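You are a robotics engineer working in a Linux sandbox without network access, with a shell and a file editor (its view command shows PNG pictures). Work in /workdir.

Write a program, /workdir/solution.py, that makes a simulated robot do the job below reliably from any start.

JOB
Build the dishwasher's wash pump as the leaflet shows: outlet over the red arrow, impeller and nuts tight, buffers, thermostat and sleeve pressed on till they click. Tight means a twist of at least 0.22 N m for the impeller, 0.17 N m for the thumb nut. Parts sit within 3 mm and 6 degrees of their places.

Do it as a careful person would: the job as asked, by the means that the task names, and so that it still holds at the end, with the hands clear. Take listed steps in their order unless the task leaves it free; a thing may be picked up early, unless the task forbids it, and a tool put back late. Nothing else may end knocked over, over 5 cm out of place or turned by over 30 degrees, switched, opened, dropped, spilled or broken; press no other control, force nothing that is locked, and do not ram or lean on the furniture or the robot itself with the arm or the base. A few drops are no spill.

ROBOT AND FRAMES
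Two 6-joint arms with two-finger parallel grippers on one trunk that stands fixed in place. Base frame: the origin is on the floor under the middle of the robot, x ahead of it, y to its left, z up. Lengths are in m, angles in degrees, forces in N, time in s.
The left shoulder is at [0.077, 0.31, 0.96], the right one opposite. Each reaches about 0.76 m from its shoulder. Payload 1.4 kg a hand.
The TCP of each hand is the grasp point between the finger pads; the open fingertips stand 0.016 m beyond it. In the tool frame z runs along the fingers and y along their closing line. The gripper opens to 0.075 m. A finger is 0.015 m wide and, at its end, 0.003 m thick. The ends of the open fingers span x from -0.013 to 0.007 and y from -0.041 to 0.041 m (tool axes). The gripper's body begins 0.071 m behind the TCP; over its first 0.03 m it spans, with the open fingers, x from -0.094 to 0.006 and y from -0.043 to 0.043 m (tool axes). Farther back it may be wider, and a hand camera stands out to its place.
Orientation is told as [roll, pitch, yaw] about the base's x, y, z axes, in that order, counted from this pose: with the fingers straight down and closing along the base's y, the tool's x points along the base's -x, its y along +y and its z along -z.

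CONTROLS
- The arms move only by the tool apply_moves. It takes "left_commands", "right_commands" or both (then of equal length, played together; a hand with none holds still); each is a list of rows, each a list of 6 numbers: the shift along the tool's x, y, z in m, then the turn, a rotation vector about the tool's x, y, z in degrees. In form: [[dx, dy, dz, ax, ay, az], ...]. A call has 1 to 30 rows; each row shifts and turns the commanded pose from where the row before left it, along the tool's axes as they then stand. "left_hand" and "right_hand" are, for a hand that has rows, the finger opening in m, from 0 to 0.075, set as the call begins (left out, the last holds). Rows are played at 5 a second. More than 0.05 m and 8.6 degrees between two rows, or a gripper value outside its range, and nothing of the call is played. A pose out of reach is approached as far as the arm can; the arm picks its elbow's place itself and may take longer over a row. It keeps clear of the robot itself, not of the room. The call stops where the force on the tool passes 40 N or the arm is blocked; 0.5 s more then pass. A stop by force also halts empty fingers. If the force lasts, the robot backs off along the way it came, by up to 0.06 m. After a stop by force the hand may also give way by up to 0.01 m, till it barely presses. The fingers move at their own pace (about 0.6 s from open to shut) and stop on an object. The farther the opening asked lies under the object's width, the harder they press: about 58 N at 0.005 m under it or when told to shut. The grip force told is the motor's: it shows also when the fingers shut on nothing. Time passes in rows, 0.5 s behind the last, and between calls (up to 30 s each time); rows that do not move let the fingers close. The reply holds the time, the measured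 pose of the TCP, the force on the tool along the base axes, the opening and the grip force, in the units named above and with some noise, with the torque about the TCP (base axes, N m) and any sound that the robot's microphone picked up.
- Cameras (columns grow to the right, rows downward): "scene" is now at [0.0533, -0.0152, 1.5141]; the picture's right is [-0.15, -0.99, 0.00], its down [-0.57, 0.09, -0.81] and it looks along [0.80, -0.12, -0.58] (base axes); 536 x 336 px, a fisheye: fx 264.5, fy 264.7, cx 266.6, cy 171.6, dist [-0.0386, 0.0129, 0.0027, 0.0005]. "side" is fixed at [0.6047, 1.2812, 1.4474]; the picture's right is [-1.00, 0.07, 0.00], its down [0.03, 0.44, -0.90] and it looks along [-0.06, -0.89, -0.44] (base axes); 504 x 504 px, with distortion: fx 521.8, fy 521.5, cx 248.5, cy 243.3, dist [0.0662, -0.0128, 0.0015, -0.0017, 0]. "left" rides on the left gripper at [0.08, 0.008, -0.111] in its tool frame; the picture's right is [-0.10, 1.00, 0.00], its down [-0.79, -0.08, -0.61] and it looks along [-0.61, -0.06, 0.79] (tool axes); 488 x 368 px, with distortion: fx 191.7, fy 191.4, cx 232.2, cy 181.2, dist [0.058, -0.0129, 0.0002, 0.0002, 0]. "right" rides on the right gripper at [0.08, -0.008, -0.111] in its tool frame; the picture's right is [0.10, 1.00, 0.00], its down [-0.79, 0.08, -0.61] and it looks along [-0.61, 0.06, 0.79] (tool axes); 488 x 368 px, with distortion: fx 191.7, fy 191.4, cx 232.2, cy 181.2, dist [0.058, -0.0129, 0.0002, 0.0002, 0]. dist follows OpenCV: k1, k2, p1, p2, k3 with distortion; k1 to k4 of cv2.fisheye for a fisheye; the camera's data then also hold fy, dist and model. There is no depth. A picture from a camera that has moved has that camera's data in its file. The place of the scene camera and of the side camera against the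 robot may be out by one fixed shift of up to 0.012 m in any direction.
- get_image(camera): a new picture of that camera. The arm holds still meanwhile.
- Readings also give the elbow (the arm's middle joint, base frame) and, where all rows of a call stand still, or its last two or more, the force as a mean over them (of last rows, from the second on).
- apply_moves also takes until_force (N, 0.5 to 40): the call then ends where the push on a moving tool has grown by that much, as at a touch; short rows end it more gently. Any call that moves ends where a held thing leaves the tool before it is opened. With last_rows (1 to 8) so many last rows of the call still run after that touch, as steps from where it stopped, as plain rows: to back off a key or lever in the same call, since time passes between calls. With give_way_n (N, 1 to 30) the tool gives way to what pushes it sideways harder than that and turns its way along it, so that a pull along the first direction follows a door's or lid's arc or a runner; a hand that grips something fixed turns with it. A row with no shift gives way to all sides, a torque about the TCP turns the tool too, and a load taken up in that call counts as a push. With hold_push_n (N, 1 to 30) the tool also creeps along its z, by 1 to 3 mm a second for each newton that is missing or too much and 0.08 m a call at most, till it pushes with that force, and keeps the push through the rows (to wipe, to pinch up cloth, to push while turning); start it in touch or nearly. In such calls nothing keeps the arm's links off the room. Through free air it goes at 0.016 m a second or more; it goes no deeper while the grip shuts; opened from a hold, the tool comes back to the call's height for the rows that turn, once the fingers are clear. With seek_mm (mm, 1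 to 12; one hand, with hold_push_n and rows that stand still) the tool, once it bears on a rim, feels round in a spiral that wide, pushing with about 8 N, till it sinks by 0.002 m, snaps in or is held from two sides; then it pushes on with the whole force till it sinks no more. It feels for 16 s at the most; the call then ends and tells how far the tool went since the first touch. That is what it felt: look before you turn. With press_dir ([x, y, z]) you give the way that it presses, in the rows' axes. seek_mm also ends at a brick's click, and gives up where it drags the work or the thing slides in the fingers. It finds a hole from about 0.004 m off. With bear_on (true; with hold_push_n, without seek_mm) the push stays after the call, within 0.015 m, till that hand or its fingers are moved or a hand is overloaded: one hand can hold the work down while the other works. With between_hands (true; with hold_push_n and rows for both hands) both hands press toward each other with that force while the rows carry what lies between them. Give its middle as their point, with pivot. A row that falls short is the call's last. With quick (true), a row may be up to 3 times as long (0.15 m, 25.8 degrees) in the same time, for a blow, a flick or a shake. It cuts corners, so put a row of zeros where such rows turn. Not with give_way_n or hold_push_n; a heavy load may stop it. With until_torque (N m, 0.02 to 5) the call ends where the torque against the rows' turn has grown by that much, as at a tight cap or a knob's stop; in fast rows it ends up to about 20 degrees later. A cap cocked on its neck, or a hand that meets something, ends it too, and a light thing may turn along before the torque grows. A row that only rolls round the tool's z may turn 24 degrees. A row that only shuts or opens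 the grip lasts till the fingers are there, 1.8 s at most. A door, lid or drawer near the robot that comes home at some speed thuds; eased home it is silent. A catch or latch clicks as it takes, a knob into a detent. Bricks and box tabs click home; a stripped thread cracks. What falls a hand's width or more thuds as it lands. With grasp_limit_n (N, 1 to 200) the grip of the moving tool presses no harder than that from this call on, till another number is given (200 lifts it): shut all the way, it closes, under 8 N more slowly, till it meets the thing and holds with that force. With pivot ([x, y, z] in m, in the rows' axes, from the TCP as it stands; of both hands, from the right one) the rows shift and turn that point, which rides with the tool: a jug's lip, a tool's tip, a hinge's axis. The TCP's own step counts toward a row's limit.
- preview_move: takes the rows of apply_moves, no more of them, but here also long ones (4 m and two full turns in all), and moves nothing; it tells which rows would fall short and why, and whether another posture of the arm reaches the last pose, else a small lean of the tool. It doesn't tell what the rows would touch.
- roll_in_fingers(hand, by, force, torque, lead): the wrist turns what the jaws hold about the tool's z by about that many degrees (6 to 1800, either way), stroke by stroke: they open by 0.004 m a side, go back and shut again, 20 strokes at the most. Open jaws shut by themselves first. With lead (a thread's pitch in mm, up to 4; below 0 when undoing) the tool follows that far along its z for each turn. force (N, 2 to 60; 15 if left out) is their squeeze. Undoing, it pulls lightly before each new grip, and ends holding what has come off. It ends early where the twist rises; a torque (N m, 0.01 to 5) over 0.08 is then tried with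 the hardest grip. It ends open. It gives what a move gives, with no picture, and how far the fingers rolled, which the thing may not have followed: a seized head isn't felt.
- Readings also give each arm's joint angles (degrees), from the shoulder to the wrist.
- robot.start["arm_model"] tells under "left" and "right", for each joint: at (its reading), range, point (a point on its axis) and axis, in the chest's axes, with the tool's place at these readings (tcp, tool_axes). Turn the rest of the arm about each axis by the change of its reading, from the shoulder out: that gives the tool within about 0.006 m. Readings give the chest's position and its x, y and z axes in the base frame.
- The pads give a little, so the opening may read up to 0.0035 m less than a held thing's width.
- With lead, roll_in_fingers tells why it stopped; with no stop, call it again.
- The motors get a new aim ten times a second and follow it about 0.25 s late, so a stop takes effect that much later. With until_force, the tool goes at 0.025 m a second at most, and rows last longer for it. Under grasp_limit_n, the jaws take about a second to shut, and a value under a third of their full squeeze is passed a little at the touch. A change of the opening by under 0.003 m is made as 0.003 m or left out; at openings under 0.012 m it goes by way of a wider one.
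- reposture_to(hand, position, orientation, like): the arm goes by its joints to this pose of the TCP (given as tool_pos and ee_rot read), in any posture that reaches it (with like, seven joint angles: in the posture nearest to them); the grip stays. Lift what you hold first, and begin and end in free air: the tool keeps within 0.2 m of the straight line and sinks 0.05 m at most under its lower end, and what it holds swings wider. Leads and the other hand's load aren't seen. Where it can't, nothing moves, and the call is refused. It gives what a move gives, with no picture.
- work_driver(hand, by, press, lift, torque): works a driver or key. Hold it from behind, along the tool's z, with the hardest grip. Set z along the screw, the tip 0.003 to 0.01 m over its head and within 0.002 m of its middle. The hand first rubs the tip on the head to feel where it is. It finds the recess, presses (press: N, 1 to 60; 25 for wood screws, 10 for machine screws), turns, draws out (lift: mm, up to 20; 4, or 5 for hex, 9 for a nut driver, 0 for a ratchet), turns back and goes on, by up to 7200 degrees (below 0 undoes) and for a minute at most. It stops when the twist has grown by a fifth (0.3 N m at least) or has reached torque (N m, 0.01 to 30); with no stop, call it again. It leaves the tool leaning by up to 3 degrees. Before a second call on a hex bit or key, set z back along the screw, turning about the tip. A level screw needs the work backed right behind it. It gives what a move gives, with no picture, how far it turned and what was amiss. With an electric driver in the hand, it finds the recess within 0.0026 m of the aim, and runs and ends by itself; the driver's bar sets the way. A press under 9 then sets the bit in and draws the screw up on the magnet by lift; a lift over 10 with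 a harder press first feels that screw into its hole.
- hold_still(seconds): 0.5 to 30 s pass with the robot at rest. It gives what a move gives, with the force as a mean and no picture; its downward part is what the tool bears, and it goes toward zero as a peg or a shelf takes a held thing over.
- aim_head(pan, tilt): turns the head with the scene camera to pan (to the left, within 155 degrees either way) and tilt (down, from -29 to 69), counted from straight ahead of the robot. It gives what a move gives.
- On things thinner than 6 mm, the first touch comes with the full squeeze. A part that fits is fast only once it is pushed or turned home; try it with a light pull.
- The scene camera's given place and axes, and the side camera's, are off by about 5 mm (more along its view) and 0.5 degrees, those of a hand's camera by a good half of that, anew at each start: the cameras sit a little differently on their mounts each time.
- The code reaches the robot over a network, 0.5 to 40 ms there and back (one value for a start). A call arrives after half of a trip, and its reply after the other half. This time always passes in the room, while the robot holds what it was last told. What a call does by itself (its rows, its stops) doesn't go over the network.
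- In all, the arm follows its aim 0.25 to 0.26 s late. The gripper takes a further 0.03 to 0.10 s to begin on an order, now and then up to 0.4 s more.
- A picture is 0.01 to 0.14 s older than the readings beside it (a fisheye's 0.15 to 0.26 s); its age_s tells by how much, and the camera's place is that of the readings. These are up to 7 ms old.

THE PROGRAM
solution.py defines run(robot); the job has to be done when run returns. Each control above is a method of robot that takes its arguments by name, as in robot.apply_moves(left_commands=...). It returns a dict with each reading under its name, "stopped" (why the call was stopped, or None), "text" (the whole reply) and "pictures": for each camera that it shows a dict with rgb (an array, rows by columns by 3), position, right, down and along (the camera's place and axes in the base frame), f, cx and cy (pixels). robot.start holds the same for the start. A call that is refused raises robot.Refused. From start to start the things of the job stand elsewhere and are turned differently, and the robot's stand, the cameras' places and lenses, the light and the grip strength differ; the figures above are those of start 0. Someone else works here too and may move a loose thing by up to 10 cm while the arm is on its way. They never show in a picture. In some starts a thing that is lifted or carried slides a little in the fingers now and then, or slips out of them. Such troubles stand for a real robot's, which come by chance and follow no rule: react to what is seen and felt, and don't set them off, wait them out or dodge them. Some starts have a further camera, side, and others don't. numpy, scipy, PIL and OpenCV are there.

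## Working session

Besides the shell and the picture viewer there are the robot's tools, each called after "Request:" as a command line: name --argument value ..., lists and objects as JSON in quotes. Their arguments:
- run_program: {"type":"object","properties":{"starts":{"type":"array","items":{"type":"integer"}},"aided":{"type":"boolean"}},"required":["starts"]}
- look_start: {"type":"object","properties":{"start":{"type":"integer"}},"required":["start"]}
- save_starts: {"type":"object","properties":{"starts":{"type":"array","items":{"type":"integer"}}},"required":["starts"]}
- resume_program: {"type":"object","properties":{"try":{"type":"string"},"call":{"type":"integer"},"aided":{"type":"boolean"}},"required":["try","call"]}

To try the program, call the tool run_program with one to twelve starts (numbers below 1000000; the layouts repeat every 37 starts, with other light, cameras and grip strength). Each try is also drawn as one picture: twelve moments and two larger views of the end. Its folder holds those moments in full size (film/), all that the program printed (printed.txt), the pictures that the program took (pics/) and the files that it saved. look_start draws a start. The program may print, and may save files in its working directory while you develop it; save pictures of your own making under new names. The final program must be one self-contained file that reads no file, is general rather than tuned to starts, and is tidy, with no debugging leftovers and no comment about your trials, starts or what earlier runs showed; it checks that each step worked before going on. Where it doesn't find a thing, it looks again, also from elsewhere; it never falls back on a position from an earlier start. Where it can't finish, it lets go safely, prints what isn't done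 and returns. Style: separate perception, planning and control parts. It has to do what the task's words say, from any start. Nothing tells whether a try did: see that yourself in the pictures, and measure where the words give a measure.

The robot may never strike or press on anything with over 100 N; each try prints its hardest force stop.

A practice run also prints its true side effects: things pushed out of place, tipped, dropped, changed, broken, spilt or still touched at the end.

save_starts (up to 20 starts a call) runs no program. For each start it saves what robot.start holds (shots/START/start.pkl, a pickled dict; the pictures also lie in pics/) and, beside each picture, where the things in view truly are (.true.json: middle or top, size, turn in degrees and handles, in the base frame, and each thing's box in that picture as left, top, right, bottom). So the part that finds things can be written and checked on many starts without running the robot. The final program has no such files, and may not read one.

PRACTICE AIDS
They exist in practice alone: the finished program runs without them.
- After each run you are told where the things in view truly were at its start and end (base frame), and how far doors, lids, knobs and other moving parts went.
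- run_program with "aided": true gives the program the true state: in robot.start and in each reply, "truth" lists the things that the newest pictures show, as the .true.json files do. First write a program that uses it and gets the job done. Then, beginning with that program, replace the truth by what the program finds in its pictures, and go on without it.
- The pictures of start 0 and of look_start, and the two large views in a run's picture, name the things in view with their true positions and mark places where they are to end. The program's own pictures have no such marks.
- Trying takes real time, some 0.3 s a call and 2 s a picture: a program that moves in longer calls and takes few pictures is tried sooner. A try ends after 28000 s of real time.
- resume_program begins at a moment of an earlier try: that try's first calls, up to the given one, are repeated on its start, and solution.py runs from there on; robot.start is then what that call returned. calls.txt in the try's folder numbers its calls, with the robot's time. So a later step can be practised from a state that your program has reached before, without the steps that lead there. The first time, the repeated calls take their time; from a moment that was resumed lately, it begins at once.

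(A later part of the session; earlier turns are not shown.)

```bash
cd /workdir; cat src/f_plan.py
```

```text
# =============================================================================================
# Planning: grips, viewpoints and routes that the arms can reach without touching anything
# =============================================================================================

PINCH = np.array([2., 0, 16.5])  # the point between the fingertips that is set on a part's axis
TOE = np.array([5.5, 0, 16.5])  # the fingertips' lowest corner when the hand leans forward
# How a part is held: its width, the fingertips' height on it, the squeeze (N), the room that
# each finger leaves on the way down, how far to the side of the part's axis the fingers close,
# and, for rubber that has to stay round, how little they close into it.
Hold = namedtuple('Hold', 'width tip squeeze room aside nip', defaults=(6., 0., 0.))
HOLDS = {
    'motor': Hold(7.7, 62, 50), 'buffer': Hold(22, 7, 40), 'capacitor': Hold(28, 34, 30),
    'slinger': Hold(15, 3.3, 10, 3.5, nip=2.2), 'seal plate': Hold(29.6, 5.3, 45),
    'seal seat': Hold(20.6, 7, 35), 'spring seal': Hold(23, 4, 40), 'impeller': Hold(52, 4, 34),
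    'gasket': Hold(4.5, -.8, 20, aside=43), 'heater tube': Hold(72, 17, 30),
    'guide ring': Hold(72, 5, 20), 'housing': Hold(29, 55, 50), 'nut': Hold(24, 5, 60),
    'sleeve': Hold(5.5, 31, 20, 5, aside=16.2), 'thermostat': Hold(14, 19, 55),
    'clamp ring': Hold(44, 2.5, 8),
}
# How a tipped part is held; its `tip` is the place on its axis that the pads are set on.
TIPPED_HOLDS = {
    'buffer': Hold(22.6, 10, 30), 'capacitor': Hold(28, 28, 30), 'slinger': Hold(24, 1.5, 10, 4, nip=3),
    'seal seat': Hold(20.6, 6, 30), 'spring seal': Hold(23, 9, 35), 'impeller': Hold(52, 8.5, 34),
    'nut': Hold(24, 9.5, 40), 'sleeve': Hold(37.8, 20, 10, nip=6),
}
PAD = np.array([-.5, 0, 13.])  # the point of the pads about which a tipped part is righted
RIGHTING_LEANS = np.array([-34, -27, -18, 0, 20, 30, 38, 45]) * DEG
LEANS = np.array([15, 8, 22, 29, 36, 42]) * DEG
HEADINGS = np.arange(0, 360, 15) * DEG
LEAST_GAP, LEAST_MARGIN, TRAVEL_GAP, ARM_GAP = 2., 4., 14., 15.
HOVER = 45.  # height from which a hand comes straight down on its work
ROW_SHIFT, ROW_TURN = 46., 8.2 * DEG
NO_POINTS = np.empty((0, 3))

# Where a part is to go: its pose on a base; the heights over that pose at which it is threaded
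# onto or into something, and at which it is clear of everything; how far the hand must be free
# to turn it; the height at which it is let go because the fingers find no room below; and how
# hard it is pushed (N).
Seat = namedtuple('Seat', 'base local gate clear twist drop push', defaults=(0., 0., 0., 0., 0.))
Plan = namedtuple('Plan', 'score side grip seat')


def hold_for(name, there):
    return TIPPED_HOLDS[name] if name in TIPPED_HOLDS and is_tipped(there) else HOLDS[name]


def opening_for(hold, room=6.):
    return min(hold.width + 2 * min(room, hold.room), FULL_OPENING)


def hover_for(name):
    return max(HOVER, SHAPES[name].height + 15 - HOLDS[name].tip)


def grip_on(name, heading, lean, aside=0.):
    """A tool pose in the frame of an upright part."""
    tips = pose(Z * (HOLDS[name].tip + 4.5 * abs(np.sin(lean))), hand_axes(heading, lean))
    return tips @ pose(Y * aside - PINCH)


def grips_on(name, there):
    """Tool poses in the frame of a part that rests at this pose. Grips under one key differ
    only by a turn that leaves the part looking the same."""
    hold, folds = HOLDS[name], SHAPES[name].folds
    if is_lying(there):
        middle = pose(transform(there, Z * hold.tip) - 5.2 * Z)
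        for way, lean in itertools.product((1, -1), range(-30, 45, 10)):
            tips = middle @ pose(axes=hand_axes(bearing(way * there[:3, 2]), lean * DEG))
            yield (way, lean), inverse(there) @ raised(tips, 5 * abs(np.sin(lean * DEG))) @ pose(-PINCH)
        return
    for heading, lean, aside in itertools.product(HEADINGS, LEANS, {hold.aside, -hold.aside}):
        kind = round(heading / DEG) % (360 // folds) if folds else 0
        yield (kind, lean, aside), grip_on(name, heading, lean, aside)


def righting_grips(name, there):
    """Tool poses in the frame of a tipped part whose fingers close across its axis, at their
    lowest and a little higher. Grips under one key differ only by a turn about the axis."""
    middle = transform(there, Z * TIPPED_HOLDS[name].tip)
    headings = [bearing(way * there[:3, 2]) for way in (1, -1)] if is_lying(there) else HEADINGS
    for heading, lean, higher in itertools.product(headings, RIGHTING_LEANS, (0, 2.5)):
        tool = pose(middle + Z * higher, hand_axes(heading, lean)) @ pose(-PAD)
        yield (heading * is_lying(there), lean, higher), inverse(there) @ tool


def releases(name, grip, opening, tilts):
    """The ways to let go of a held part so that it comes to rest at one of these tilts, the
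    gentlest first: how rough each is, and the part's pose then over a spot at the origin."""
    corners = np.concatenate([transform(inverse(shift), hull.corners) for hull, shift in gripper_pieces(opening)])
    ways, shape = [], SHAPES[name]
    doubt = (28 if np.diff(rest_tilts(name)).max(initial=0) > 100 * DEG else 10) * DEG
    for lean in np.arange(-78, 67, 3) * DEG:
        tool = pose(axes=hand_axes(0, lean))
        there = tool @ inverse(grip)
        rests = {rest_tilt(name, tilt_of(there) + leeway) for leeway in (-doubt, doubt)}
        if len(rests) == 1 and min(rests) in tilts:
            foot = transform(there, shape.cloud)[:, 2].min()
            floor = min(foot, np.min(transform(tool, corners)[:, 2] - np.where(corners[:, 2] > 5, .5, 5)))
            shift = transform(there, shape.middle) * (1, 1, 0) + Z * floor
            ways.append((abs(tilt_of(there) - min(rests)) / (5 * DEG) + (foot - floor) / 3, pose(-shift) @ there))
    return sorted(ways, key=lambda way: way[0])


def stations(length):
    """Shares of a way that is `length` rows long, with short steps at both ends."""
    result, left = [], length
    for stride in itertools.chain((.12, .45), itertools.repeat(.9)):
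        if result and left < .03:
            break
        result.insert(0, left)
        left -= stride
    return np.array([result[0] / 3] * bool(result[0] > .45) + result) / length


def rows_between(a, b):
    gap = difference(b, a)
    return max(norm(gap[:3]) / ROW_SHIFT, norm(gap[3:]) / ROW_TURN, 1e-6)


def arm_balls(side, q, opening):
    """Balls (x, y, z, radius) that enclose an arm."""
    tool, places, axes = chain(side, q)
    links = np.r_[np.linspace(places[1], places[2], 5), np.linspace(places[2], places[3], 7),
                  places[4] + np.outer([0, 76], axes[4])]
    hand = np.array([(-44, 0, -120, 42), (88, 0, -117, 30), (40, 0, -120, 24)] + [
        (x, way * y, z, r) for way in (1, -1) for x, y, z, r in (
            (-18, 30, -68, 34), (-68, 30, -64, 36), (-18, opening / 2 + 4, -28, 26),
            (-3, opening / 2, 4, 14))])
    radii = np.repeat([44., 52., 42.], [5, 7, 2])
    return np.r_[np.c_[links, radii], np.c_[transform(tool, hand[:, :3]), hand[:, 3]]]


def gap_between(balls, others):
    return np.min(norm(balls[:, None, :3] - others[:, :3]) - balls[:, 3:] - others[:, 3])


def body_gap(side, q):
    """How far a forearm and its hand stay clear of the robot's trunk and deck."""
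    balls = arm_balls(side, q, 50)[8:]
    nearest = np.clip(balls[:, :3], DECK.corners.min(axis=0), DECK.corners.max(axis=0))
    return min(gap_between(balls, TRUNK) + 8, np.min(norm(balls[:, :3] - nearest) - balls[:, 3]) - 2)


def pushing_aim(side, q, push):
    """The aim of an arm that pushes down with so many newtons; it, too, must be a free pose."""
    return q + lead_for(side, q, -Z * push, PINCH)


class Obstacles:
    """The things on the bench as a cloud of points, with the table and the leaflet."""

    def __init__(self, world, ignore=(), floor=0.):
        self.world, self.floor = world, floor  # floor: a layer over the table that is kept out of
        self.points = np.concatenate([NO_POINTS] + [
            transform(world.pose(thing), thing.shape.cloud) for thing in world.found()
            if thing not in ignore and not isinstance(thing.parent, Hand)])

    def gap(self, tool, pieces, load=NO_POINTS, fingertips=0.):
        """The least distance to anything from hulls and a load's points that ride with the tool.
        The fingertips may come nearer to the table by the given length."""
        world, load = self.world, transform(tool, load)
        corners = np.concatenate([transform(tool @ inverse(shift), hull.corners)
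                                  for hull, shift in pieces] + [load])
        above = corners[:, 2] - world.support_height(corners) - self.floor
        above[norm(transform(inverse(tool), corners)[:, ::2] - PINCH[::2]) < 12] += fingertips
        x, y, z = transform(inverse(world.pose(world.bench)), corners).T
        leaflet = np.max([LEAFLET_FOOT + .15 * z - x, abs(y) - LEAFLET_SIDE, z - LEAFLET_TOP], axis=0)
        near = self.points[np.all((self.points > corners.min(axis=0) - 30)
                                  & (self.points < corners.max(axis=0) + 30), axis=1)]
        gap = min(above.min(), leaflet.min(), 30, cloud_gap(near, tool, pieces))
        if len(load) and len(near):
            gap = min(gap, cKDTree(near).query(load, distance_upper_bound=30)[0].min() - 2)
        return gap


def cloud_gap(points, tool, pieces):
    local = transform(inverse(tool), points)
    return min(hull.distance(transform(shift, local)).min(initial=99) for hull, shift in pieces)


class Planner:
    """Chooses how to do each move; it moves nothing."""

    def __init__(self, world):
        self.world, self.arm_gap = world, ARM_GAP

    def body(self, side):
        """The hulls of a hand as it is now, and the points of what it holds."""
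        hand = self.world.hands[side]
        load = [transform(thing.local, thing.shape.cloud[::3])
                for thing in self.world.things if thing.parent is hand]
        return gripper_pieces(hand.opening), np.concatenate([NO_POINTS] + load)

    def margin(self, side, tools):
        """How far the poses lie within the arm's reach and clear of the robot's body."""
        least = np.inf
        for tool in tools:
            q, margin = self.world.joints_for(side, tool)
            least = min(least, margin)
            if least < LEAST_MARGIN:
                break
            least = min(least, body_gap(side, q))
        return least

    def tool_score(self, side, tool, opening, obstacles, rise, push=0.):
        """How good a pose is to work and push in and to rise from; None if it can't be taken."""
        margin = self.margin(side, [tool, raised(tool, rise)])
        if push and margin >= LEAST_MARGIN:
            margin = min(margin, body_gap(side, pushing_aim(side, self.world.joints_for(side, tool)[0], push)) + 4)
        if margin < LEAST_MARGIN:
            return None
        pieces = gripper_pieces(opening)
        room = min(obstacles.gap(raised(tool, 2.5), pieces, fingertips=8),
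                   obstacles.gap(raised(tool, 20), pieces))
        if room < LEAST_GAP:
            return None
        return 3 * np.log(min(room, 10)) + 1.5 * np.log(min(margin, 25))

    def strain(self, side, tool):
        """How far an arm is from its middle posture, and from the lean and the short reach at
        which it is stiffest."""
        return (.8 * abs(self.world.joints_for(side, tool)[0][4:]).sum() + 5 * abs(tilt_of(-tool) - LEANS[0])
                + (norm((tool[:3, 3] - shoulder(side))[:2]) / 330) ** 2)

    def picking(self, side, name, grip, there, obstacles):
        """How good a grip is for taking up a part that rests at this pose; None if it won't do."""
        tool, opening = there @ grip, opening_for(hold_for(name, there))
        score, pieces = self.tool_score(side, tool, opening, obstacles, hover_for(name)), gripper_pieces(opening)
        points = transform(there, SHAPES[name].cloud)
        if score is None or min(cloud_gap(points, raised(tool, z), pieces)
                                for z in (0, 8, 16)) < (2 if name == 'motor' else -1.5):
            return None
        return score - self.strain(side, tool)

    def picks(self, name, there, grips, obstacles):
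        """For each hand the best of each kind of grip, as plans without a seat."""
        best = {}
        for (kind, grip), side in itertools.product(grips, SIGN):
            score = self.picking(side, name, grip, there, obstacles)
            if score is not None and ((side, kind) not in best or score > best[side, kind].score):
                best[side, kind] = Plan(score, side, grip, None)
        return list(best.values())

    def placing(self, side, name, grip, seat, obstacles):
        """The best of a seat's equivalent turns for a part held with this grip, and its score."""
        folds, best = SHAPES[name].folds, (None, None)
        if tilt_of(seat.local) > .1 or name == 'motor':
            turns = [0]
        elif folds and seat.base is not self.world.bench:
            turns = np.arange(folds) * 2 * np.pi / folds
        else:
            turns = HEADINGS
        above, rise = self.world.pose(seat.base), seat.clear + 20 - seat.drop
        for turn in turns:
            local = seat.local @ turned(Z * turn)
            scores = []
            for twist in np.linspace(0, seat.twist, 1 + int(abs(seat.twist) / .5)):
                tool = raised(above @ local @ turned(Z * twist), seat.drop) @ grip
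                scores.append(self.tool_score(side, tool, opening_for(HOLDS[name], 4), obstacles, rise, seat.push))
                if scores[-1] is None:
                    break
            if scores[-1] is not None:
                score = min(scores) - self.strain(side, above @ local @ grip)
                if best[0] is None or score > best[0]:
                    best = score, seat._replace(local=local)
        return best

    def transfer(self, thing, there, seat):
        """The best way for one hand to bring a part from this pose to a seat, or None."""
        obstacles, plans = Obstacles(self.world, self.world.family(thing)), []
        for pick in self.picks(thing.name, there, grips_on(thing.name, there), obstacles):
            score, chosen = self.placing(pick.side, thing.name, pick.grip, seat, obstacles)
            if chosen:
                plans.append(pick._replace(score=pick.score + score, seat=chosen))
        return max(plans, key=lambda plan: plan.score, default=None)

    def touch(self, thing, spots, opening, push):
        """The best way to set the fingertips on a thing, or None. Each spot is a point in the
        thing's frame, a heading of the hand in the room and a bonus."""
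        there, plans = self.world.pose(thing), []
        obstacles = Obstacles(self.world, [thing] + [thing.parent] * (thing.parent is not self.world.motor))
        for side, (spot, heading, bonus), lean in itertools.product(SIGN, spots, LEANS):
            tool = pose(transform(there, spot), hand_axes(heading, lean)) @ pose(-TOE)
            score = self.tool_score(side, tool, opening, obstacles, HOVER, push)
            if score is not None:
                plans.append(Plan(score + bonus - 2 * self.strain(side, tool), side, inverse(there) @ tool, None))
        return max(plans, key=lambda plan: plan.score, default=None)

    def twist_range(self, side, thing, tool_at):
        """The angles between which a hand can turn a part on its seat, with a half turn at most."""
        obstacles, ends = Obstacles(self.world, [thing]), [0., 0.]
        for _, (k, step) in itertools.product(range(17), enumerate((-10 * DEG, 10 * DEG))):
            if ends[1] - ends[0] < 175 * DEG and self.tool_score(
                    side, tool_at(ends[k] + step, 0), opening_for(HOLDS[thing.name], 5), obstacles, 8) is not None:
                ends[k] += step
        return ends

    def free_places(self, thing, towards):
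        """Clear, level places on the bench for a part, those nearest to a point first."""
        world = self.world
        grid = np.stack(np.meshgrid(np.arange(TABLE_FRONT, LEAFLET_FOOT, 10.),
                                    np.arange(-450, 451, 10.), 0), -1).reshape(-1, 3)
        grid = grid[grid[:, 0] > TABLE_FRONT + thing.shape.radius + 12]
        spots, radius = transform(world.pose(world.bench), grid), max(thing.shape.radius, thing.shape.height / 2)
        spots[:, 2] = world.support_height(spots)
        others = Obstacles(world, [thing] + world.trays).points[:, :2]
        room = cKDTree(others).query(spots[:, :2])[0] - radius
        free = (room > 12) & (world.motor_margin(spots) < -radius - 12) & (abs(world.tray_margin(spots)) > radius + 14)
        spots, cost = spots[free], (norm((spots - towards)[:, :2]) - 3 * np.minimum(room, 40))[free]
        while len(spots):
            best = spots[cost.argmin()]
            yield best
            apart = norm(spots - best) > 45
            spots, cost = spots[apart], cost[apart]

    def detour(self, thing, seat):
        """A move to a free place from which the part can go on to its seat, or None."""
        world, there = self.world, self.world.pose(thing)
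        ways = resting_ways(thing.name)
        rests = ways[0][::3] if is_lying(there) else ways[-1][:1]
        for towards in ((330, 0, 0), (380, 260, 0), (380, -260, 0)):
            for spot in itertools.islice(self.free_places(thing, towards), 4):
                for rest in rests:
                    local = inverse(world.pose(world.bench)) @ pose(spot) @ rest
                    if is_lying(there):
                        spin = np.arctan2(there[2, 1], there[2, 0]) - np.arctan2(local[2, 1], local[2, 0])
                        local = local @ turned(-Z * spin)
                    plan = self.transfer(thing, there, Seat(world.bench, local))
                    if plan and self.transfer(thing, world.pose(world.bench) @ plan.seat.local, seat):
                        return plan
        return None

    def setting_down(self, side, grip, opening, release, spots, obstacles):
        """The best seat on the bench for a part that is let go in this way, and its score. A part
        that stays on its side is best laid across the arm, where it is easy to take up again."""
        world, best = self.world, (None, None)
        for (rank, spot), heading in itertools.product(enumerate(spots), HEADINGS):
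            there = pose(spot) @ turned(Z * heading) @ release
            score = self.tool_score(side, there @ grip, opening, obstacles, HOVER)
            if score is not None:
                along = abs(there[:3, 2] @ polar(1, bearing(spot - shoulder(side))))
                score -= self.strain(side, there @ grip) + .3 * rank + 4 * along * is_lying(there)
                if best[0] is None or score > best[0]:
                    best = score, Seat(world.bench, inverse(world.pose(world.bench)) @ there)
        return best

    def places_near_arm(self, side, thing, count):
        return list(itertools.islice(self.free_places(thing, (390, 270 * SIGN[side], 0)), count))

    def righting(self, thing):
        """The best way to set a tipped part down nearer to upright or, failing that, at a place
        where that is easier; None if it can't be taken up at all."""
        there, obstacles = self.world.pose(thing), Obstacles(self.world, [thing])
        picks = self.picks(thing.name, there, righting_grips(thing.name, there), obstacles)
        spots = {side: self.places_near_arm(side, thing, 5) for side in SIGN}
        tilts, now = rest_tilts(thing.name), rest_tilt(thing.name, tilt_of(there))
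        opening = opening_for(TIPPED_HOLDS[thing.name])
        for goals, roughest in ((tilts[tilts < now], 8 if is_lying(there) else 40), ([now], 8)):
            ways = [(pick.score / 2 - roughness, pick, release) for pick in picks
                    for roughness, release in releases(thing.name, pick.grip, opening, goals)[:3]
                    if roughness < roughest]
            for score, pick, release in sorted(ways, key=lambda way: -way[0])[:24]:
                seat = self.setting_down(pick.side, pick.grip, opening, release, spots[pick.side], obstacles)[1]
                if seat:
                    return pick._replace(score=score, seat=seat)
        return None

    def clearing(self, thing):
        """A loose part that lies close to this one, and a plan that moves it away; or None."""
        world = self.world

        def gap(other):
            return norm((world.place(other) - world.place(thing))[:2]) - other.shape.radius - thing.shape.radius

        for other in sorted((part for part in world.parts if part is not thing and part.parent is world.bench
                             and not is_tipped(part.local) and gap(part) < 25), key=gap):
            for spot in itertools.islice(self.free_places(other, world.place(other)), 8):
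                if norm(spot - world.place(thing)) > other.shape.radius + thing.shape.radius + 45:
                    seat = Seat(world.bench, inverse(world.pose(world.bench)) @ pose(spot))
                    plan = self.transfer(other, world.pose(other), seat)
                    if plan:
                        return other, plan
        return None

    def straight(self, side, start, goal, pace=1.):
        """Joint path along a straight line between two true tool poses."""
        solved = [self.world.joints_for(side, between(start, goal, share))
                  for share in stations(rows_between(start, goal) / pace)]
        if min(margin for _, margin in solved) < -6:
            raise Crowded('a pose is out of reach')
        return [q for q, _ in solved]

    def swing(self, side, start, goal):
        """Joint path on which all joints turn in step."""
        tools = [forward(side, q) for q in np.linspace(start, goal, 7)]
        length = 6 * max(rows_between(a, b) for a, b in zip(tools, tools[1:]))
        return [start + share * (goal - start) for share in stations(length)]

    def arms_gap(self, side, q):
        other = self.world.hands[OTHER[side]]
        return gap_between(arm_balls(side, q, self.world.hands[side].opening),
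                           arm_balls(other.side, other.q, other.opening))

    def keep_apart(self, paths):
        """Do the arms stay clear of each other when they follow their paths together?"""
        if len(paths) < 2:
            return True
        balls = [[arm_balls(side, q, FULL_OPENING) for q in path] for side, path in paths.items()]
        return all(gap_between(*(own[min(k, len(own) - 1)] for own in balls)) > self.arm_gap
                   for k in range(max(map(len, balls))))

    def above(self, side, tool, level):
        """The pose at a higher level over a tool pose, drawn in or out as the arm's reach asks."""
        inward = polar(1, bearing(shoulder(side) - tool[:3, 3]))
        lifted = raised(tool, max(level - tool[2, 3], 0))
        for shift in (0, 10, -10, 20, -20, 35, -35, 50, -50) if level > tool[2, 3] + HOVER else (0,):
            if self.world.joints_for(side, pose(inward * shift) @ lifted)[1] > -4 * (not shift):
                return pose(inward * shift) @ lifted
        return None

    def route(self, side, goal):
        """Joint path up, across and down to a tool pose, as low as is safe; None if none is."""
        world, hand = self.world, self.world.hands[side]
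        unseen = max((part.shape.height for part in world.parts if part.parent is None), default=0)
        start, body, obstacles = world.pose(hand), self.body(side), Obstacles(world, floor=unseen)
        apart = min(self.arm_gap, self.arms_gap(side, hand.q) - 1)
        off_body = min(0, body_gap(side, hand.q) - 1)
        roomiest, ends = (LEAST_GAP + 2, None), [start, goal]
        for level in min(start[2, 3], goal[2, 3]) + np.r_[0:301:25]:
            higher = [self.above(side, end, level) for end in (start, goal)]
            ends = [old if new is None else new for old, new in zip(ends, higher)]
            first, last = (world.joints_for(side, end)[0] for end in ends)
            across, room = np.linspace(first, last, int(2 * rows_between(*ends)) + 2), np.inf
            for q in across[np.argsort(np.arange(len(across)) * .618 % 1)][::-1]:
                room = min(room, obstacles.gap(world.tool_at(side, q), *body))
                if room <= roomiest[0]:
                    break
            else:
                up = self.straight(side, start, ends[0]) if ends[0][2, 3] > start[2, 3] else []
                down = self.straight(side, ends[1], goal) if ends[1][2, 3] > goal[2, 3] else []
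                path = up + self.swing(side, first, last) + down
                if all(self.arms_gap(side, q) > apart and body_gap(side, q) > off_body for q in path):
                    roomiest = room, path
                    if room > TRAVEL_GAP:
                        break
        return roomiest[1]

    def aimed(self, side, target, distance, heading, lean, ahead=14 * DEG, aside=0., roll=0.):
        """The tool pose in which the hand's camera has the target at the given angles from z."""
        axes = hand_axes(heading, lean) @ rotation(Z * roll)
        sight = axes @ rotation(X * aside) @ rotation(-Y * ahead) @ Z
        return pose(target - distance * sight - axes @ self.world.cameras[side].local[:3, 3], axes)

    def viewpoint(self, side, target, distance, turn=0., least_lean=0.):
        """A pose from which a hand's camera looks at the target as steeply as it can."""
        obstacles, body = Obstacles(self.world), self.body(side)
        heading = .6 * bearing(target - shoulder(side)) + turn
        for farther, lean in itertools.product((0, 50, 100), np.arange(least_lean, 62 * DEG, 5 * DEG)):
            tool = self.aimed(side, target, distance + farther, heading, lean)
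            if self.margin(side, [tool]) > 8 and obstacles.gap(tool, *body) > 25:
                return tool
        return None

    def lookout(self, side, thing, tools, elsewhere=False):
        """A pose from which one hand watches what the other holds, if asked not from where it is.
        `tools` are the poses that the other hand takes in its work, the most delicate one first."""
        world, worker = self.world, self.world.hands[OTHER[side]]
        joints = [world.joints_for(worker.side, tool)[0] for tool in tools]
        balls = np.concatenate([arm_balls(worker.side, q, worker.opening + 10) for q in joints])
        there = tools[0] @ inverse(world.pose(worker)) @ world.pose(thing)
        target = there[:3, 3]
        own_sight = target - transform(tools[0], world.cameras[worker.side].local[:3, 3])
        radial, now = bearing(target - shoulder(side)), world.pose(world.hands[side])
        choices = [(now, 1.15)] + [
            (self.aimed(side, target, distance, radial + turn * DEG, lean * DEG, 8 * DEG,
                        aside * DEG, roll * DEG), 1.)
            for distance, turn, lean, (aside, roll) in itertools.product(
                (175, 210, 250, 310), range(-75, 76, 25), (25, 42, 58),
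                ((0, 0), (30, 0), (-30, 0), (0, 60), (0, -60)))]
        ranked, sight_now = [], target - world.place(world.cameras[side])
        for tool, bonus in choices:
            q, margin = world.joints_for(side, tool)
            if margin > 6 and gap_between(arm_balls(side, q, FULL_OPENING), np.r_[balls, TRUNK[:1]]) > self.arm_gap + 8:
                sight = target - transform(tool, world.cameras[side].local[:3, 3])
                if not elsewhere or sine_between(sight, sight_now) > .35:
                    ranked.append((bonus * sine_between(sight, own_sight) * 200 / norm(sight), tool))
        obstacles, pieces, best = Obstacles(world), gripper_pieces(FULL_OPENING), (.15, None)
        for score, tool in sorted(ranked, key=lambda r: -r[0]):
            if score > best[0] and self.margin(side, [tool]) > 6 and obstacles.gap(tool, pieces) > 20:
                camera = tool @ world.cameras[side].local
                shown = self.share_shown(thing.shape, there, camera, [
                    (tools[0], gripper_pieces(worker.opening)), (tool, gripper_pieces(FULL_OPENING, False))])
                best = max(best, (score * shown, tool), key=lambda r: r[0])
        return best[1]

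    def in_sight(self, side, thing):
        """Would a hand's camera show a thing well from where it is?"""
        world = self.world
        camera = world.pose(world.cameras[side])
        grippers = [(world.pose(hand), gripper_pieces(hand.opening, hand.side != side))
                    for hand in world.hands.values()]
        return (norm(world.place(thing) - camera[:3, 3]) < 370
                and self.share_shown(thing.shape, world.pose(thing), camera, grippers) > .15)

    @staticmethod
    def share_shown(shape, there, camera, grippers):
        """How much of a part's edges a camera would see past the grippers."""
        eye = transform(inverse(there), camera[:3, 3])
        points = shape.edges(eye, .02)[0]
        points = transform(there, points[~shape.hides(points, eye)])
        seen = transform(inverse(camera), points)
        shown = np.all(abs(seen[:, :2]) < seen[:, 2:] * (1.05, .82), axis=1)
        for tool, pieces in grippers:
            for hull, shift in pieces:
                local = shift @ inverse(tool)
                shown &= ~hull.hides(transform(local, points), transform(local, camera[:3, 3]), .8)
        return shown.mean()
```

```bash
cd /workdir; cat src/g_control.py src/h_moves.py
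```

```text
# =============================================================================================
# Control: joint moves that make up for friction and softness
# =============================================================================================

ROWS_PER_CALL = 30
LONGEST_LEAD = 114.  # of the aim over the tool; with much more the arm counts as blocked
FRICTION = np.array([.3, .8, .7, .5, .4, .4]) * DEG  # how far each joint trails its aim
ASTRAY = 2.2 * DEG  # a joint that trails so much farther in free air follows another aim


class Arm:
    """One arm's readings and aims, as joint angles."""

    def __init__(self, side, reply):
        self.side = side
        self.q = self.aim = reported_joints(reply, side)
        self.trail = {-1: -FRICTION.copy(), 1: FRICTION.copy()}
        self.sense = np.zeros(6)

    def expected_trail(self, sense):
        return np.where(sense > 0, self.trail[1], self.trail[-1])

    def aims_along(self, path):
        """Aims under which the joints follow a path; also which way each joint moved last."""
        aim, last, sense, aims = self.aim, self.q, np.zeros(6), []
        for q in path:
            moving = abs(q - last) > .03 * DEG
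            sense = np.where(moving, np.sign(q - last), sense)
            last = np.where(moving, q, last)
            aim = np.where(sense != 0, last + self.expected_trail(sense), aim)
            aims.append(aim)
        return aims, sense

    def learn_trail(self, sense):
        """After a move through free air, how far the joints trail shows their friction."""
        surprise = np.clip(self.aim - self.q - self.expected_trail(sense), -.4 * DEG, .4 * DEG)
        for way, trail in self.trail.items():
            trail += surprise * np.where(sense == way, .7, .15) * (sense != 0)

    def astray(self):
        lag = self.aim - self.q
        return abs(lag - np.clip(lag, self.trail[-1], self.trail[1])).max() > ASTRAY

    def lead(self):
        """How far the aim lies ahead of the tool."""
        return norm(difference(forward(self.side, self.aim), forward(self.side, self.q))[:3])

    def rows_to(self, aims, quick):
        """Rows of apply_moves that lead through the aims."""
        rows, last = [], forward(self.side, self.aim)
        for aim in aims:
            goal = forward(self.side, aim)
            gap = difference(goal, last)
            count = int(max(norm(gap[:3]) / 49.5, norm(gap[3:]) / (8.55 * DEG)) / (3 if quick else 1)) + 1
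            for step in [between(last, goal, (k + 1) / count) for k in range(count)]:
                change = inverse(last) @ step
                rows.append(np.r_[change[:3, 3] / 1000, rotation_vector(change[:3, :3]) / DEG])
                last = step
            self.aim = aim
        return [row.tolist() for row in rows]


class Rig:
    """The robot's controls; every reply is passed on to the world's estimate."""

    def __init__(self, robot, world):
        self.robot, self.world = robot, world
        self.arms = {side: Arm(side, robot.start) for side in SIGN}
        self.reply, self.clicks = robot.start, 0
        self.take(robot.start)

    def take(self, reply):
        self.reply = reply
        self.clicks += any(sound in str(reply.get('heard')) for sound in ('snap', 'click'))
        for side, arm in self.arms.items():
            q = reported_joints(reply, side)
            arm.sense = np.where(abs(q - arm.q) > .15 * DEG, np.sign(q - arm.q), arm.sense)
            arm.q = q
            self.world.joints_moved(side, q, arm.sense, reply[side + '_grip_width'] * 1000)
        return reply

    def play(self, aims, **options):
        """Plays aims for one arm or both."""
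        rows = {side: self.arms[side].rows_to(aims[side], options.get('quick')) for side in aims}
        length = max(map(len, rows.values()))
        for first in range(0, length, ROWS_PER_CALL):
            commands = {side + '_commands': (own + [[0.] * 6] * (length - len(own)))
                        [first:first + ROWS_PER_CALL] for side, own in rows.items()}
            try:
                reply = self.take(self.robot.apply_moves(**commands, **options))
            except self.robot.Refused as refusal:
                reply = {'stopped': str(refusal)}
            if reply['stopped'] or any('out of reach' in key for key in reply):
                note('cut', reply['stopped'], [(k, v) for k, v in reply.items() if 'reach' in k])
                for side in aims:
                    self.arms[side].aim = self.arms[side].q
                    self.settle_aim(side)
                if not reply['stopped']:
                    raise Crowded('a move fell short')
                raise (Slipped if 'left the tool' in reply['stopped'] else Trouble)(reply['stopped'])

    def glide(self, paths, free=True, opening=None, **options):
        """Moves along joint paths; `free` says that nothing can be in the way."""
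        plans = {side: self.arms[side].aims_along(path) for side, path in paths.items()}
        if opening is not None:
            options.update({side + '_hand': opening / 1000 for side in paths})
        self.play({side: aims for side, (aims, _) in plans.items()}, **options)
        for side, (_, sense) in plans.items() if free else ():
            arm = self.arms[side]
            if arm.astray():
                note('astray', side, (arm.aim - arm.q) / DEG)
                self.settle_aim(side)
                self.play({side: arm.aims_along([(arm.q + paths[side][-1]) / 2, paths[side][-1]])[0]})
            else:
                arm.learn_trail(sense)

    def settle_aim(self, side):
        """Makes the robot's own aim equal to the one kept here."""
        arm = self.arms[side]
        q, tool = arm.q, forward(side, arm.q)
        angles = Rotation.from_matrix(tool[:3, :3] @ FINGERS_DOWN).as_euler('xyz', degrees=True)
        with contextlib.suppress(self.robot.Refused):
            self.take(self.robot.reposture_to(hand=side, position=(tool[:3, 3] / 1000).tolist(),
                                              orientation=angles.tolist()))
            arm.aim = q

    def ease(self, side):
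        """Takes the push off a tool that bears on something."""
        arm = self.arms[side]
        for _ in range(3):
            lead = arm.aim - arm.q
            self.play({side: [arm.q + lead / 2, arm.q]})
            if abs(lead).max() < 4 * DEG:
                break

    def grip(self, side, opening, squeeze=None):
        """Sets the fingers' opening and returns the one that they reach."""
        options = {side + '_hand': opening / 1000}
        if squeeze:
            options['grasp_limit_n'] = squeeze
        try:
            self.play({side: [self.arms[side].aim] * 2}, **options)
        except Slipped:
            self.play({side: [self.arms[side].aim] * 2}, **options)
        return self.world.hands[side].opening

    def force(self, side):
        """The push on the tool, as a mean if the last rows stood still."""
        return np.array(self.reply.get(side + '_mean force', self.reply[side + '_ft_force']))

    def twist(self, side):
        """The torque (N m) that resists the tool's turning clockwise about the vertical."""
        return self.reply[side + '_torque'][2]

    def picture(self, name):
        picture = self.robot.get_image(camera=name)['pictures'][name]
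        camera = self.world.cameras[name]
        if name == 'scene':
            camera.local, self.world.known = reported_camera(picture), {}
        return View(picture, camera)

    def head_picture(self, pan, tilt):
        self.take(self.robot.aim_head(pan=pan, tilt=tilt))
        self.take(self.robot.hold_still(seconds=.5))
        return self.picture('scene')


# =============================================================================================
# Skills: moving the hands and looking
# =============================================================================================

JOINT_SETS = [list(joints) for count in range(1, 7) for joints in itertools.combinations(range(6), count)]
# Places over a tray (x, y in the bench's frame, for the left side), distances and turns to look from.
SURVEY = [(-85, 320, 330, 0), (55, 290, 260, -10), (-110, 420, 240, 15), (-195, 380, 210, 0),
          (-130, 260, 230, -10), (40, 440, 260, 10), (-150, 80, 260, 0), (-30, 300, 210, 30),
          (60, 120, 280, 0), (40, 500, 210, 50), (-150, 150, 210, 50), (110, 150, 210, 0),
          (-150, 380, 210, 0), (110, 380, 210, 0), (-60, 40, 210, -50)]


class Mover:
    """Moves of the hands, and the looks that keep the estimate up to date."""

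    def __init__(self, robot):
        self.world = World(robot.start)
        self.rig, self.planner = Rig(robot, self.world), Planner(self.world)

    def tool(self, side):
        return self.world.pose(self.world.hands[side])

    def held(self, side):
        return next((t for t in self.world.things if t.parent is self.world.hands[side]), None)

    def look(self, side, *wanted, seek=False):
        """Takes a picture with a hand's camera; with `seek`, also looks for the lost parts."""
        finder = Finder(self.world, self.rig.picture(side))
        merits = finder.update([thing for thing in wanted if thing.parent is not None])
        if seek:
            finder.find([part for part in self.world.parts if part.parent is None])
        return merits

    def watch(self, thing, *others):
        """Looks at a thing with each hand's camera that has it in sight; its best merit."""
        merits = [self.look(side, thing, *others).get(thing, 0) for side in SIGN
                  if thing.parent is not None and self.planner.in_sight(side, thing)]
        return max(merits, default=0)

    def slide(self, side, tool, pace=1., free=True, opening=None):
        path = self.planner.straight(side, self.tool(side), tool, pace)
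        self.rig.glide({side: path}, free, opening)

    def lift(self, side, height, pace=1.):
        """Straight up, as far toward this height as the arm reaches."""
        for share in (1, .75, .5, .25):
            goal = raised(self.tool(side), height * share)
            if self.world.joints_for(side, goal)[1] > -4:
                return self.slide(side, goal, pace)

    def go(self, side, tool, opening=None):
        """Travels to a pose. If need be the other arm makes way, and this one goes round by its parking place."""
        path = self.planner.route(side, tool)
        for hindrance in (OTHER[side], side, OTHER[side]):
            if path is None and self.park(hindrance):
                path = self.planner.route(side, tool)
        if path is None:
            raise Crowded('there is no free way for the %s arm' % side)
        self.rig.glide({side: path}, opening=opening)

    def go_both(self, tools, opening=None):
        """Both arms travel, at the same time if their ways keep apart."""
        paths = {side: self.planner.route(side, tool) for side, tool in tools.items()}
        if None not in paths.values() and self.planner.keep_apart(paths):
            return self.rig.glide(paths, opening=opening)
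        for side in sorted(tools, key=lambda side: paths[side] is None):
            self.go(side, tools[side], opening)

    @staticmethod
    def parking(side):
        return pose((250, 520 * SIGN[side], 990), hand_axes(35 * DEG * SIGN[side], 15 * DEG))

    def park(self, side):
        """Takes an arm out of the way, if need be after a step aside. True if it could."""
        sidesteps = [pose((x, y * SIGN[side], z)) @ self.tool(side)
                     for x, y, z in ((0, 90, 20), (-60, 40, 20), (-40, 0, 70), (40, 60, 20))]
        for sidestep in [None] + sidesteps:
            if sidestep is not None:
                reachable = self.planner.margin(side, [sidestep]) > LEAST_MARGIN
                path = self.planner.route(side, sidestep) if reachable else None
                if path is None:
                    continue
                self.rig.glide({side: path})
            path = self.planner.route(side, self.parking(side))
            if path is not None:
                self.rig.glide({side: path})
                return True
        return False

    def creep(self, side, point, twist, radius=0., free=True):
        """A small move of a point that rides with the hand, by the joints that make it most
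        exactly. The turn about the vertical counts as it shows at the given radius."""
        world, arm = self.world, self.rig.arms[side]
        base, true = world.arm_frame(side), arm.q + world.hands[side].bend(world.state, arm.q)
        slope = np.kron(np.eye(2), base[:3, :3]) @ jacobian(side, true, transform(inverse(base), point))
        weights = np.array([1, 1, .4, 14, 14, radius + 3])
        slope, wanted = slope * weights[:, None], twist * weights
        options = []
        for joints in JOINT_SETS:
            step = np.zeros(6)
            step[joints] = np.linalg.solve(slope[:, joints].T @ slope[:, joints] + 20 * np.eye(len(joints)),
                                           slope[:, joints].T @ wanted)
            turning_back = step * (arm.aim - arm.q) < 0
            scatter = np.where(turning_back, (.2, .1, .1, .07, .07, .07), .03) * (step != 0) * DEG
            options.append((norm(slope @ step - wanted) ** 2 + norm(norm(slope.T) * scatter) ** 2, step))
        step, before = min(options, key=lambda option: option[0])[1], arm.q
        self.rig.glide({side: [arm.q + step * share for share in ((.7, 1) if twist[2] < -2 else (1,))]}, free)
        note('creep', twist[:3], 'dq', step / DEG, 'miss', (arm.q - before - step) / DEG, (slope @ (arm.q - before) - wanted)[:3] / weights[:3])

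    def push(self, side, tool, force, point):
        """Aims at a pose and pushes beyond it with a force that acts at a point of the tool."""
        arm = self.rig.arms[side]
        q = self.world.joints_for(side, tool)[0]
        lead = lead_for(side, arm.q, force, point)
        aim = q + lead + np.clip(lead + q - arm.q, arm.trail[-1], arm.trail[1])
        self.rig.play({side: [(arm.aim + aim) / 2, aim, aim, aim]})

    def find_bench(self):
        """Takes the arms out of the head's view and finds the trays and the motor."""
        world, rig = self.world, self.rig
        for side in SIGN:
            Fitter(world, View(rig.robot.start['pictures'][side], world.cameras[side])).fit(
                [world.hands[side].fingers])
            rig.settle_aim(side)
        rig.glide({side: self.planner.straight(side, self.tool(side), pose((0, 80 * sign, 10)) @ self.parking(side))
                   for side, sign in SIGN.items()})
        if not any(find_bench(world, view) and Finder(world, view).find_motor() for view in self.head_views()):
            raise Trouble('the bench with the motor is not in sight')

    def head_views(self):
        for pan, tilt in ((0, 62), (0, 50), (25, 55), (-25, 55)):
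            yield self.rig.head_picture(pan, tilt)

    def find_motor(self):
        """Makes sure of the motor's place from the head, and looks for it if it has been moved."""
        world = self.world
        self.go_both({side: self.parking(side) for side in SIGN})
        for view in self.head_views():
            finder, before = Finder(world, view), world.snapshot()
            if finder.merit(world.motor) > SEEN:
                return
            world.restore(before)
            if finder.find_motor():
                return
        raise Trouble('the motor is not in sight')

    def survey(self, enough):
        """Looks over the bench from one place after another till `enough` says so."""
        world = self.world
        for x, y, distance, turn in SURVEY:
            tools = {side: self.planner.viewpoint(
                side, transform(world.pose(world.bench), (x, y * sign, 0)), distance, turn * sign * DEG)
                for side, sign in SIGN.items()}
            tools = {side: tool for side, tool in tools.items() if tool is not None}
            for group in [tools] if y > 200 else [{side: tool} for side, tool in tools.items()]:
                if group and not enough():
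                    self.go_both(group, FULL_OPENING)
                    for side in group:
                        self.look(side, seek=True)
                    note('survey missing', [p.name for p in world.parts if p.parent is None])

    def inspect(self, side, thing, distance=230., turn=0.):
        """Takes a look at a thing from near by; its merit there."""
        middle = transform(self.world.pose(thing), thing.shape.middle)
        tool = self.planner.viewpoint(side, middle, distance, turn)
        if tool is None:
            return 0
        self.go(side, tool)
        return self.look(side, thing).get(thing, 0)

    def search(self, thing, site, seat):
        """Takes a thing to have fallen at a site, and looks for it on its seat and around there."""
        world = self.world
        near_seat = norm((site - transform(world.pose(seat.base), seat.local[:3, 3]))[:2]) < 30
        site = np.r_[site[:2], world.support_height(site)]
        world.lose(thing)
        for side, turn in itertools.product(sorted(SIGN, key=lambda side: norm(site - shoulder(side))), (-30, 30)):
            tool = self.planner.viewpoint(side, site, 270, turn * DEG)
            if tool is not None and thing.parent is None:
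                self.go(side, tool, FULL_OPENING)
                finder = Finder(world, self.rig.picture(side))
                finder.update()
                if not (near_seat and finder.find_on_seat(thing, seat)):
                    finder.find([thing])
                note('search', thing.name, thing.parent and world.pose(thing)[:3, 2:].T, true_of(thing) if thing.parent else '')

    def examine(self, thing):
        """Looks at a fallen part from several sides to tell which way up it lies."""
        world, rivals, count = self.world, [], 0
        middle = transform(world.pose(thing), thing.shape.middle)
        for side, turn in itertools.product(sorted(SIGN, key=lambda side: norm(middle - shoulder(side))), (-50, 50, 0)):
            tool = self.planner.viewpoint(side, middle, 160, turn * DEG, 20 * DEG)
            if tool is not None:
                self.go(side, tool, FULL_OPENING)
                rivals, count = Finder(world, self.rig.picture(side)).weigh_rests(thing, rivals), count + 1
                if count > 3 or count > 1 and (len(rivals) < 2 or rivals[0][0] > rivals[1][0] + .12):
                    break
        thing.fallen = is_tipped(thing.local)
        if count and rivals[0][0] / count < GONE:
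            thing.mirages.append(np.r_[middle[:2], world.support_height(middle)])
            world.lose(thing)
        note('examined', thing.name, thing.parent and world.pose(thing)[:3, 2:].T, true_of(thing) if thing.parent else '')
```

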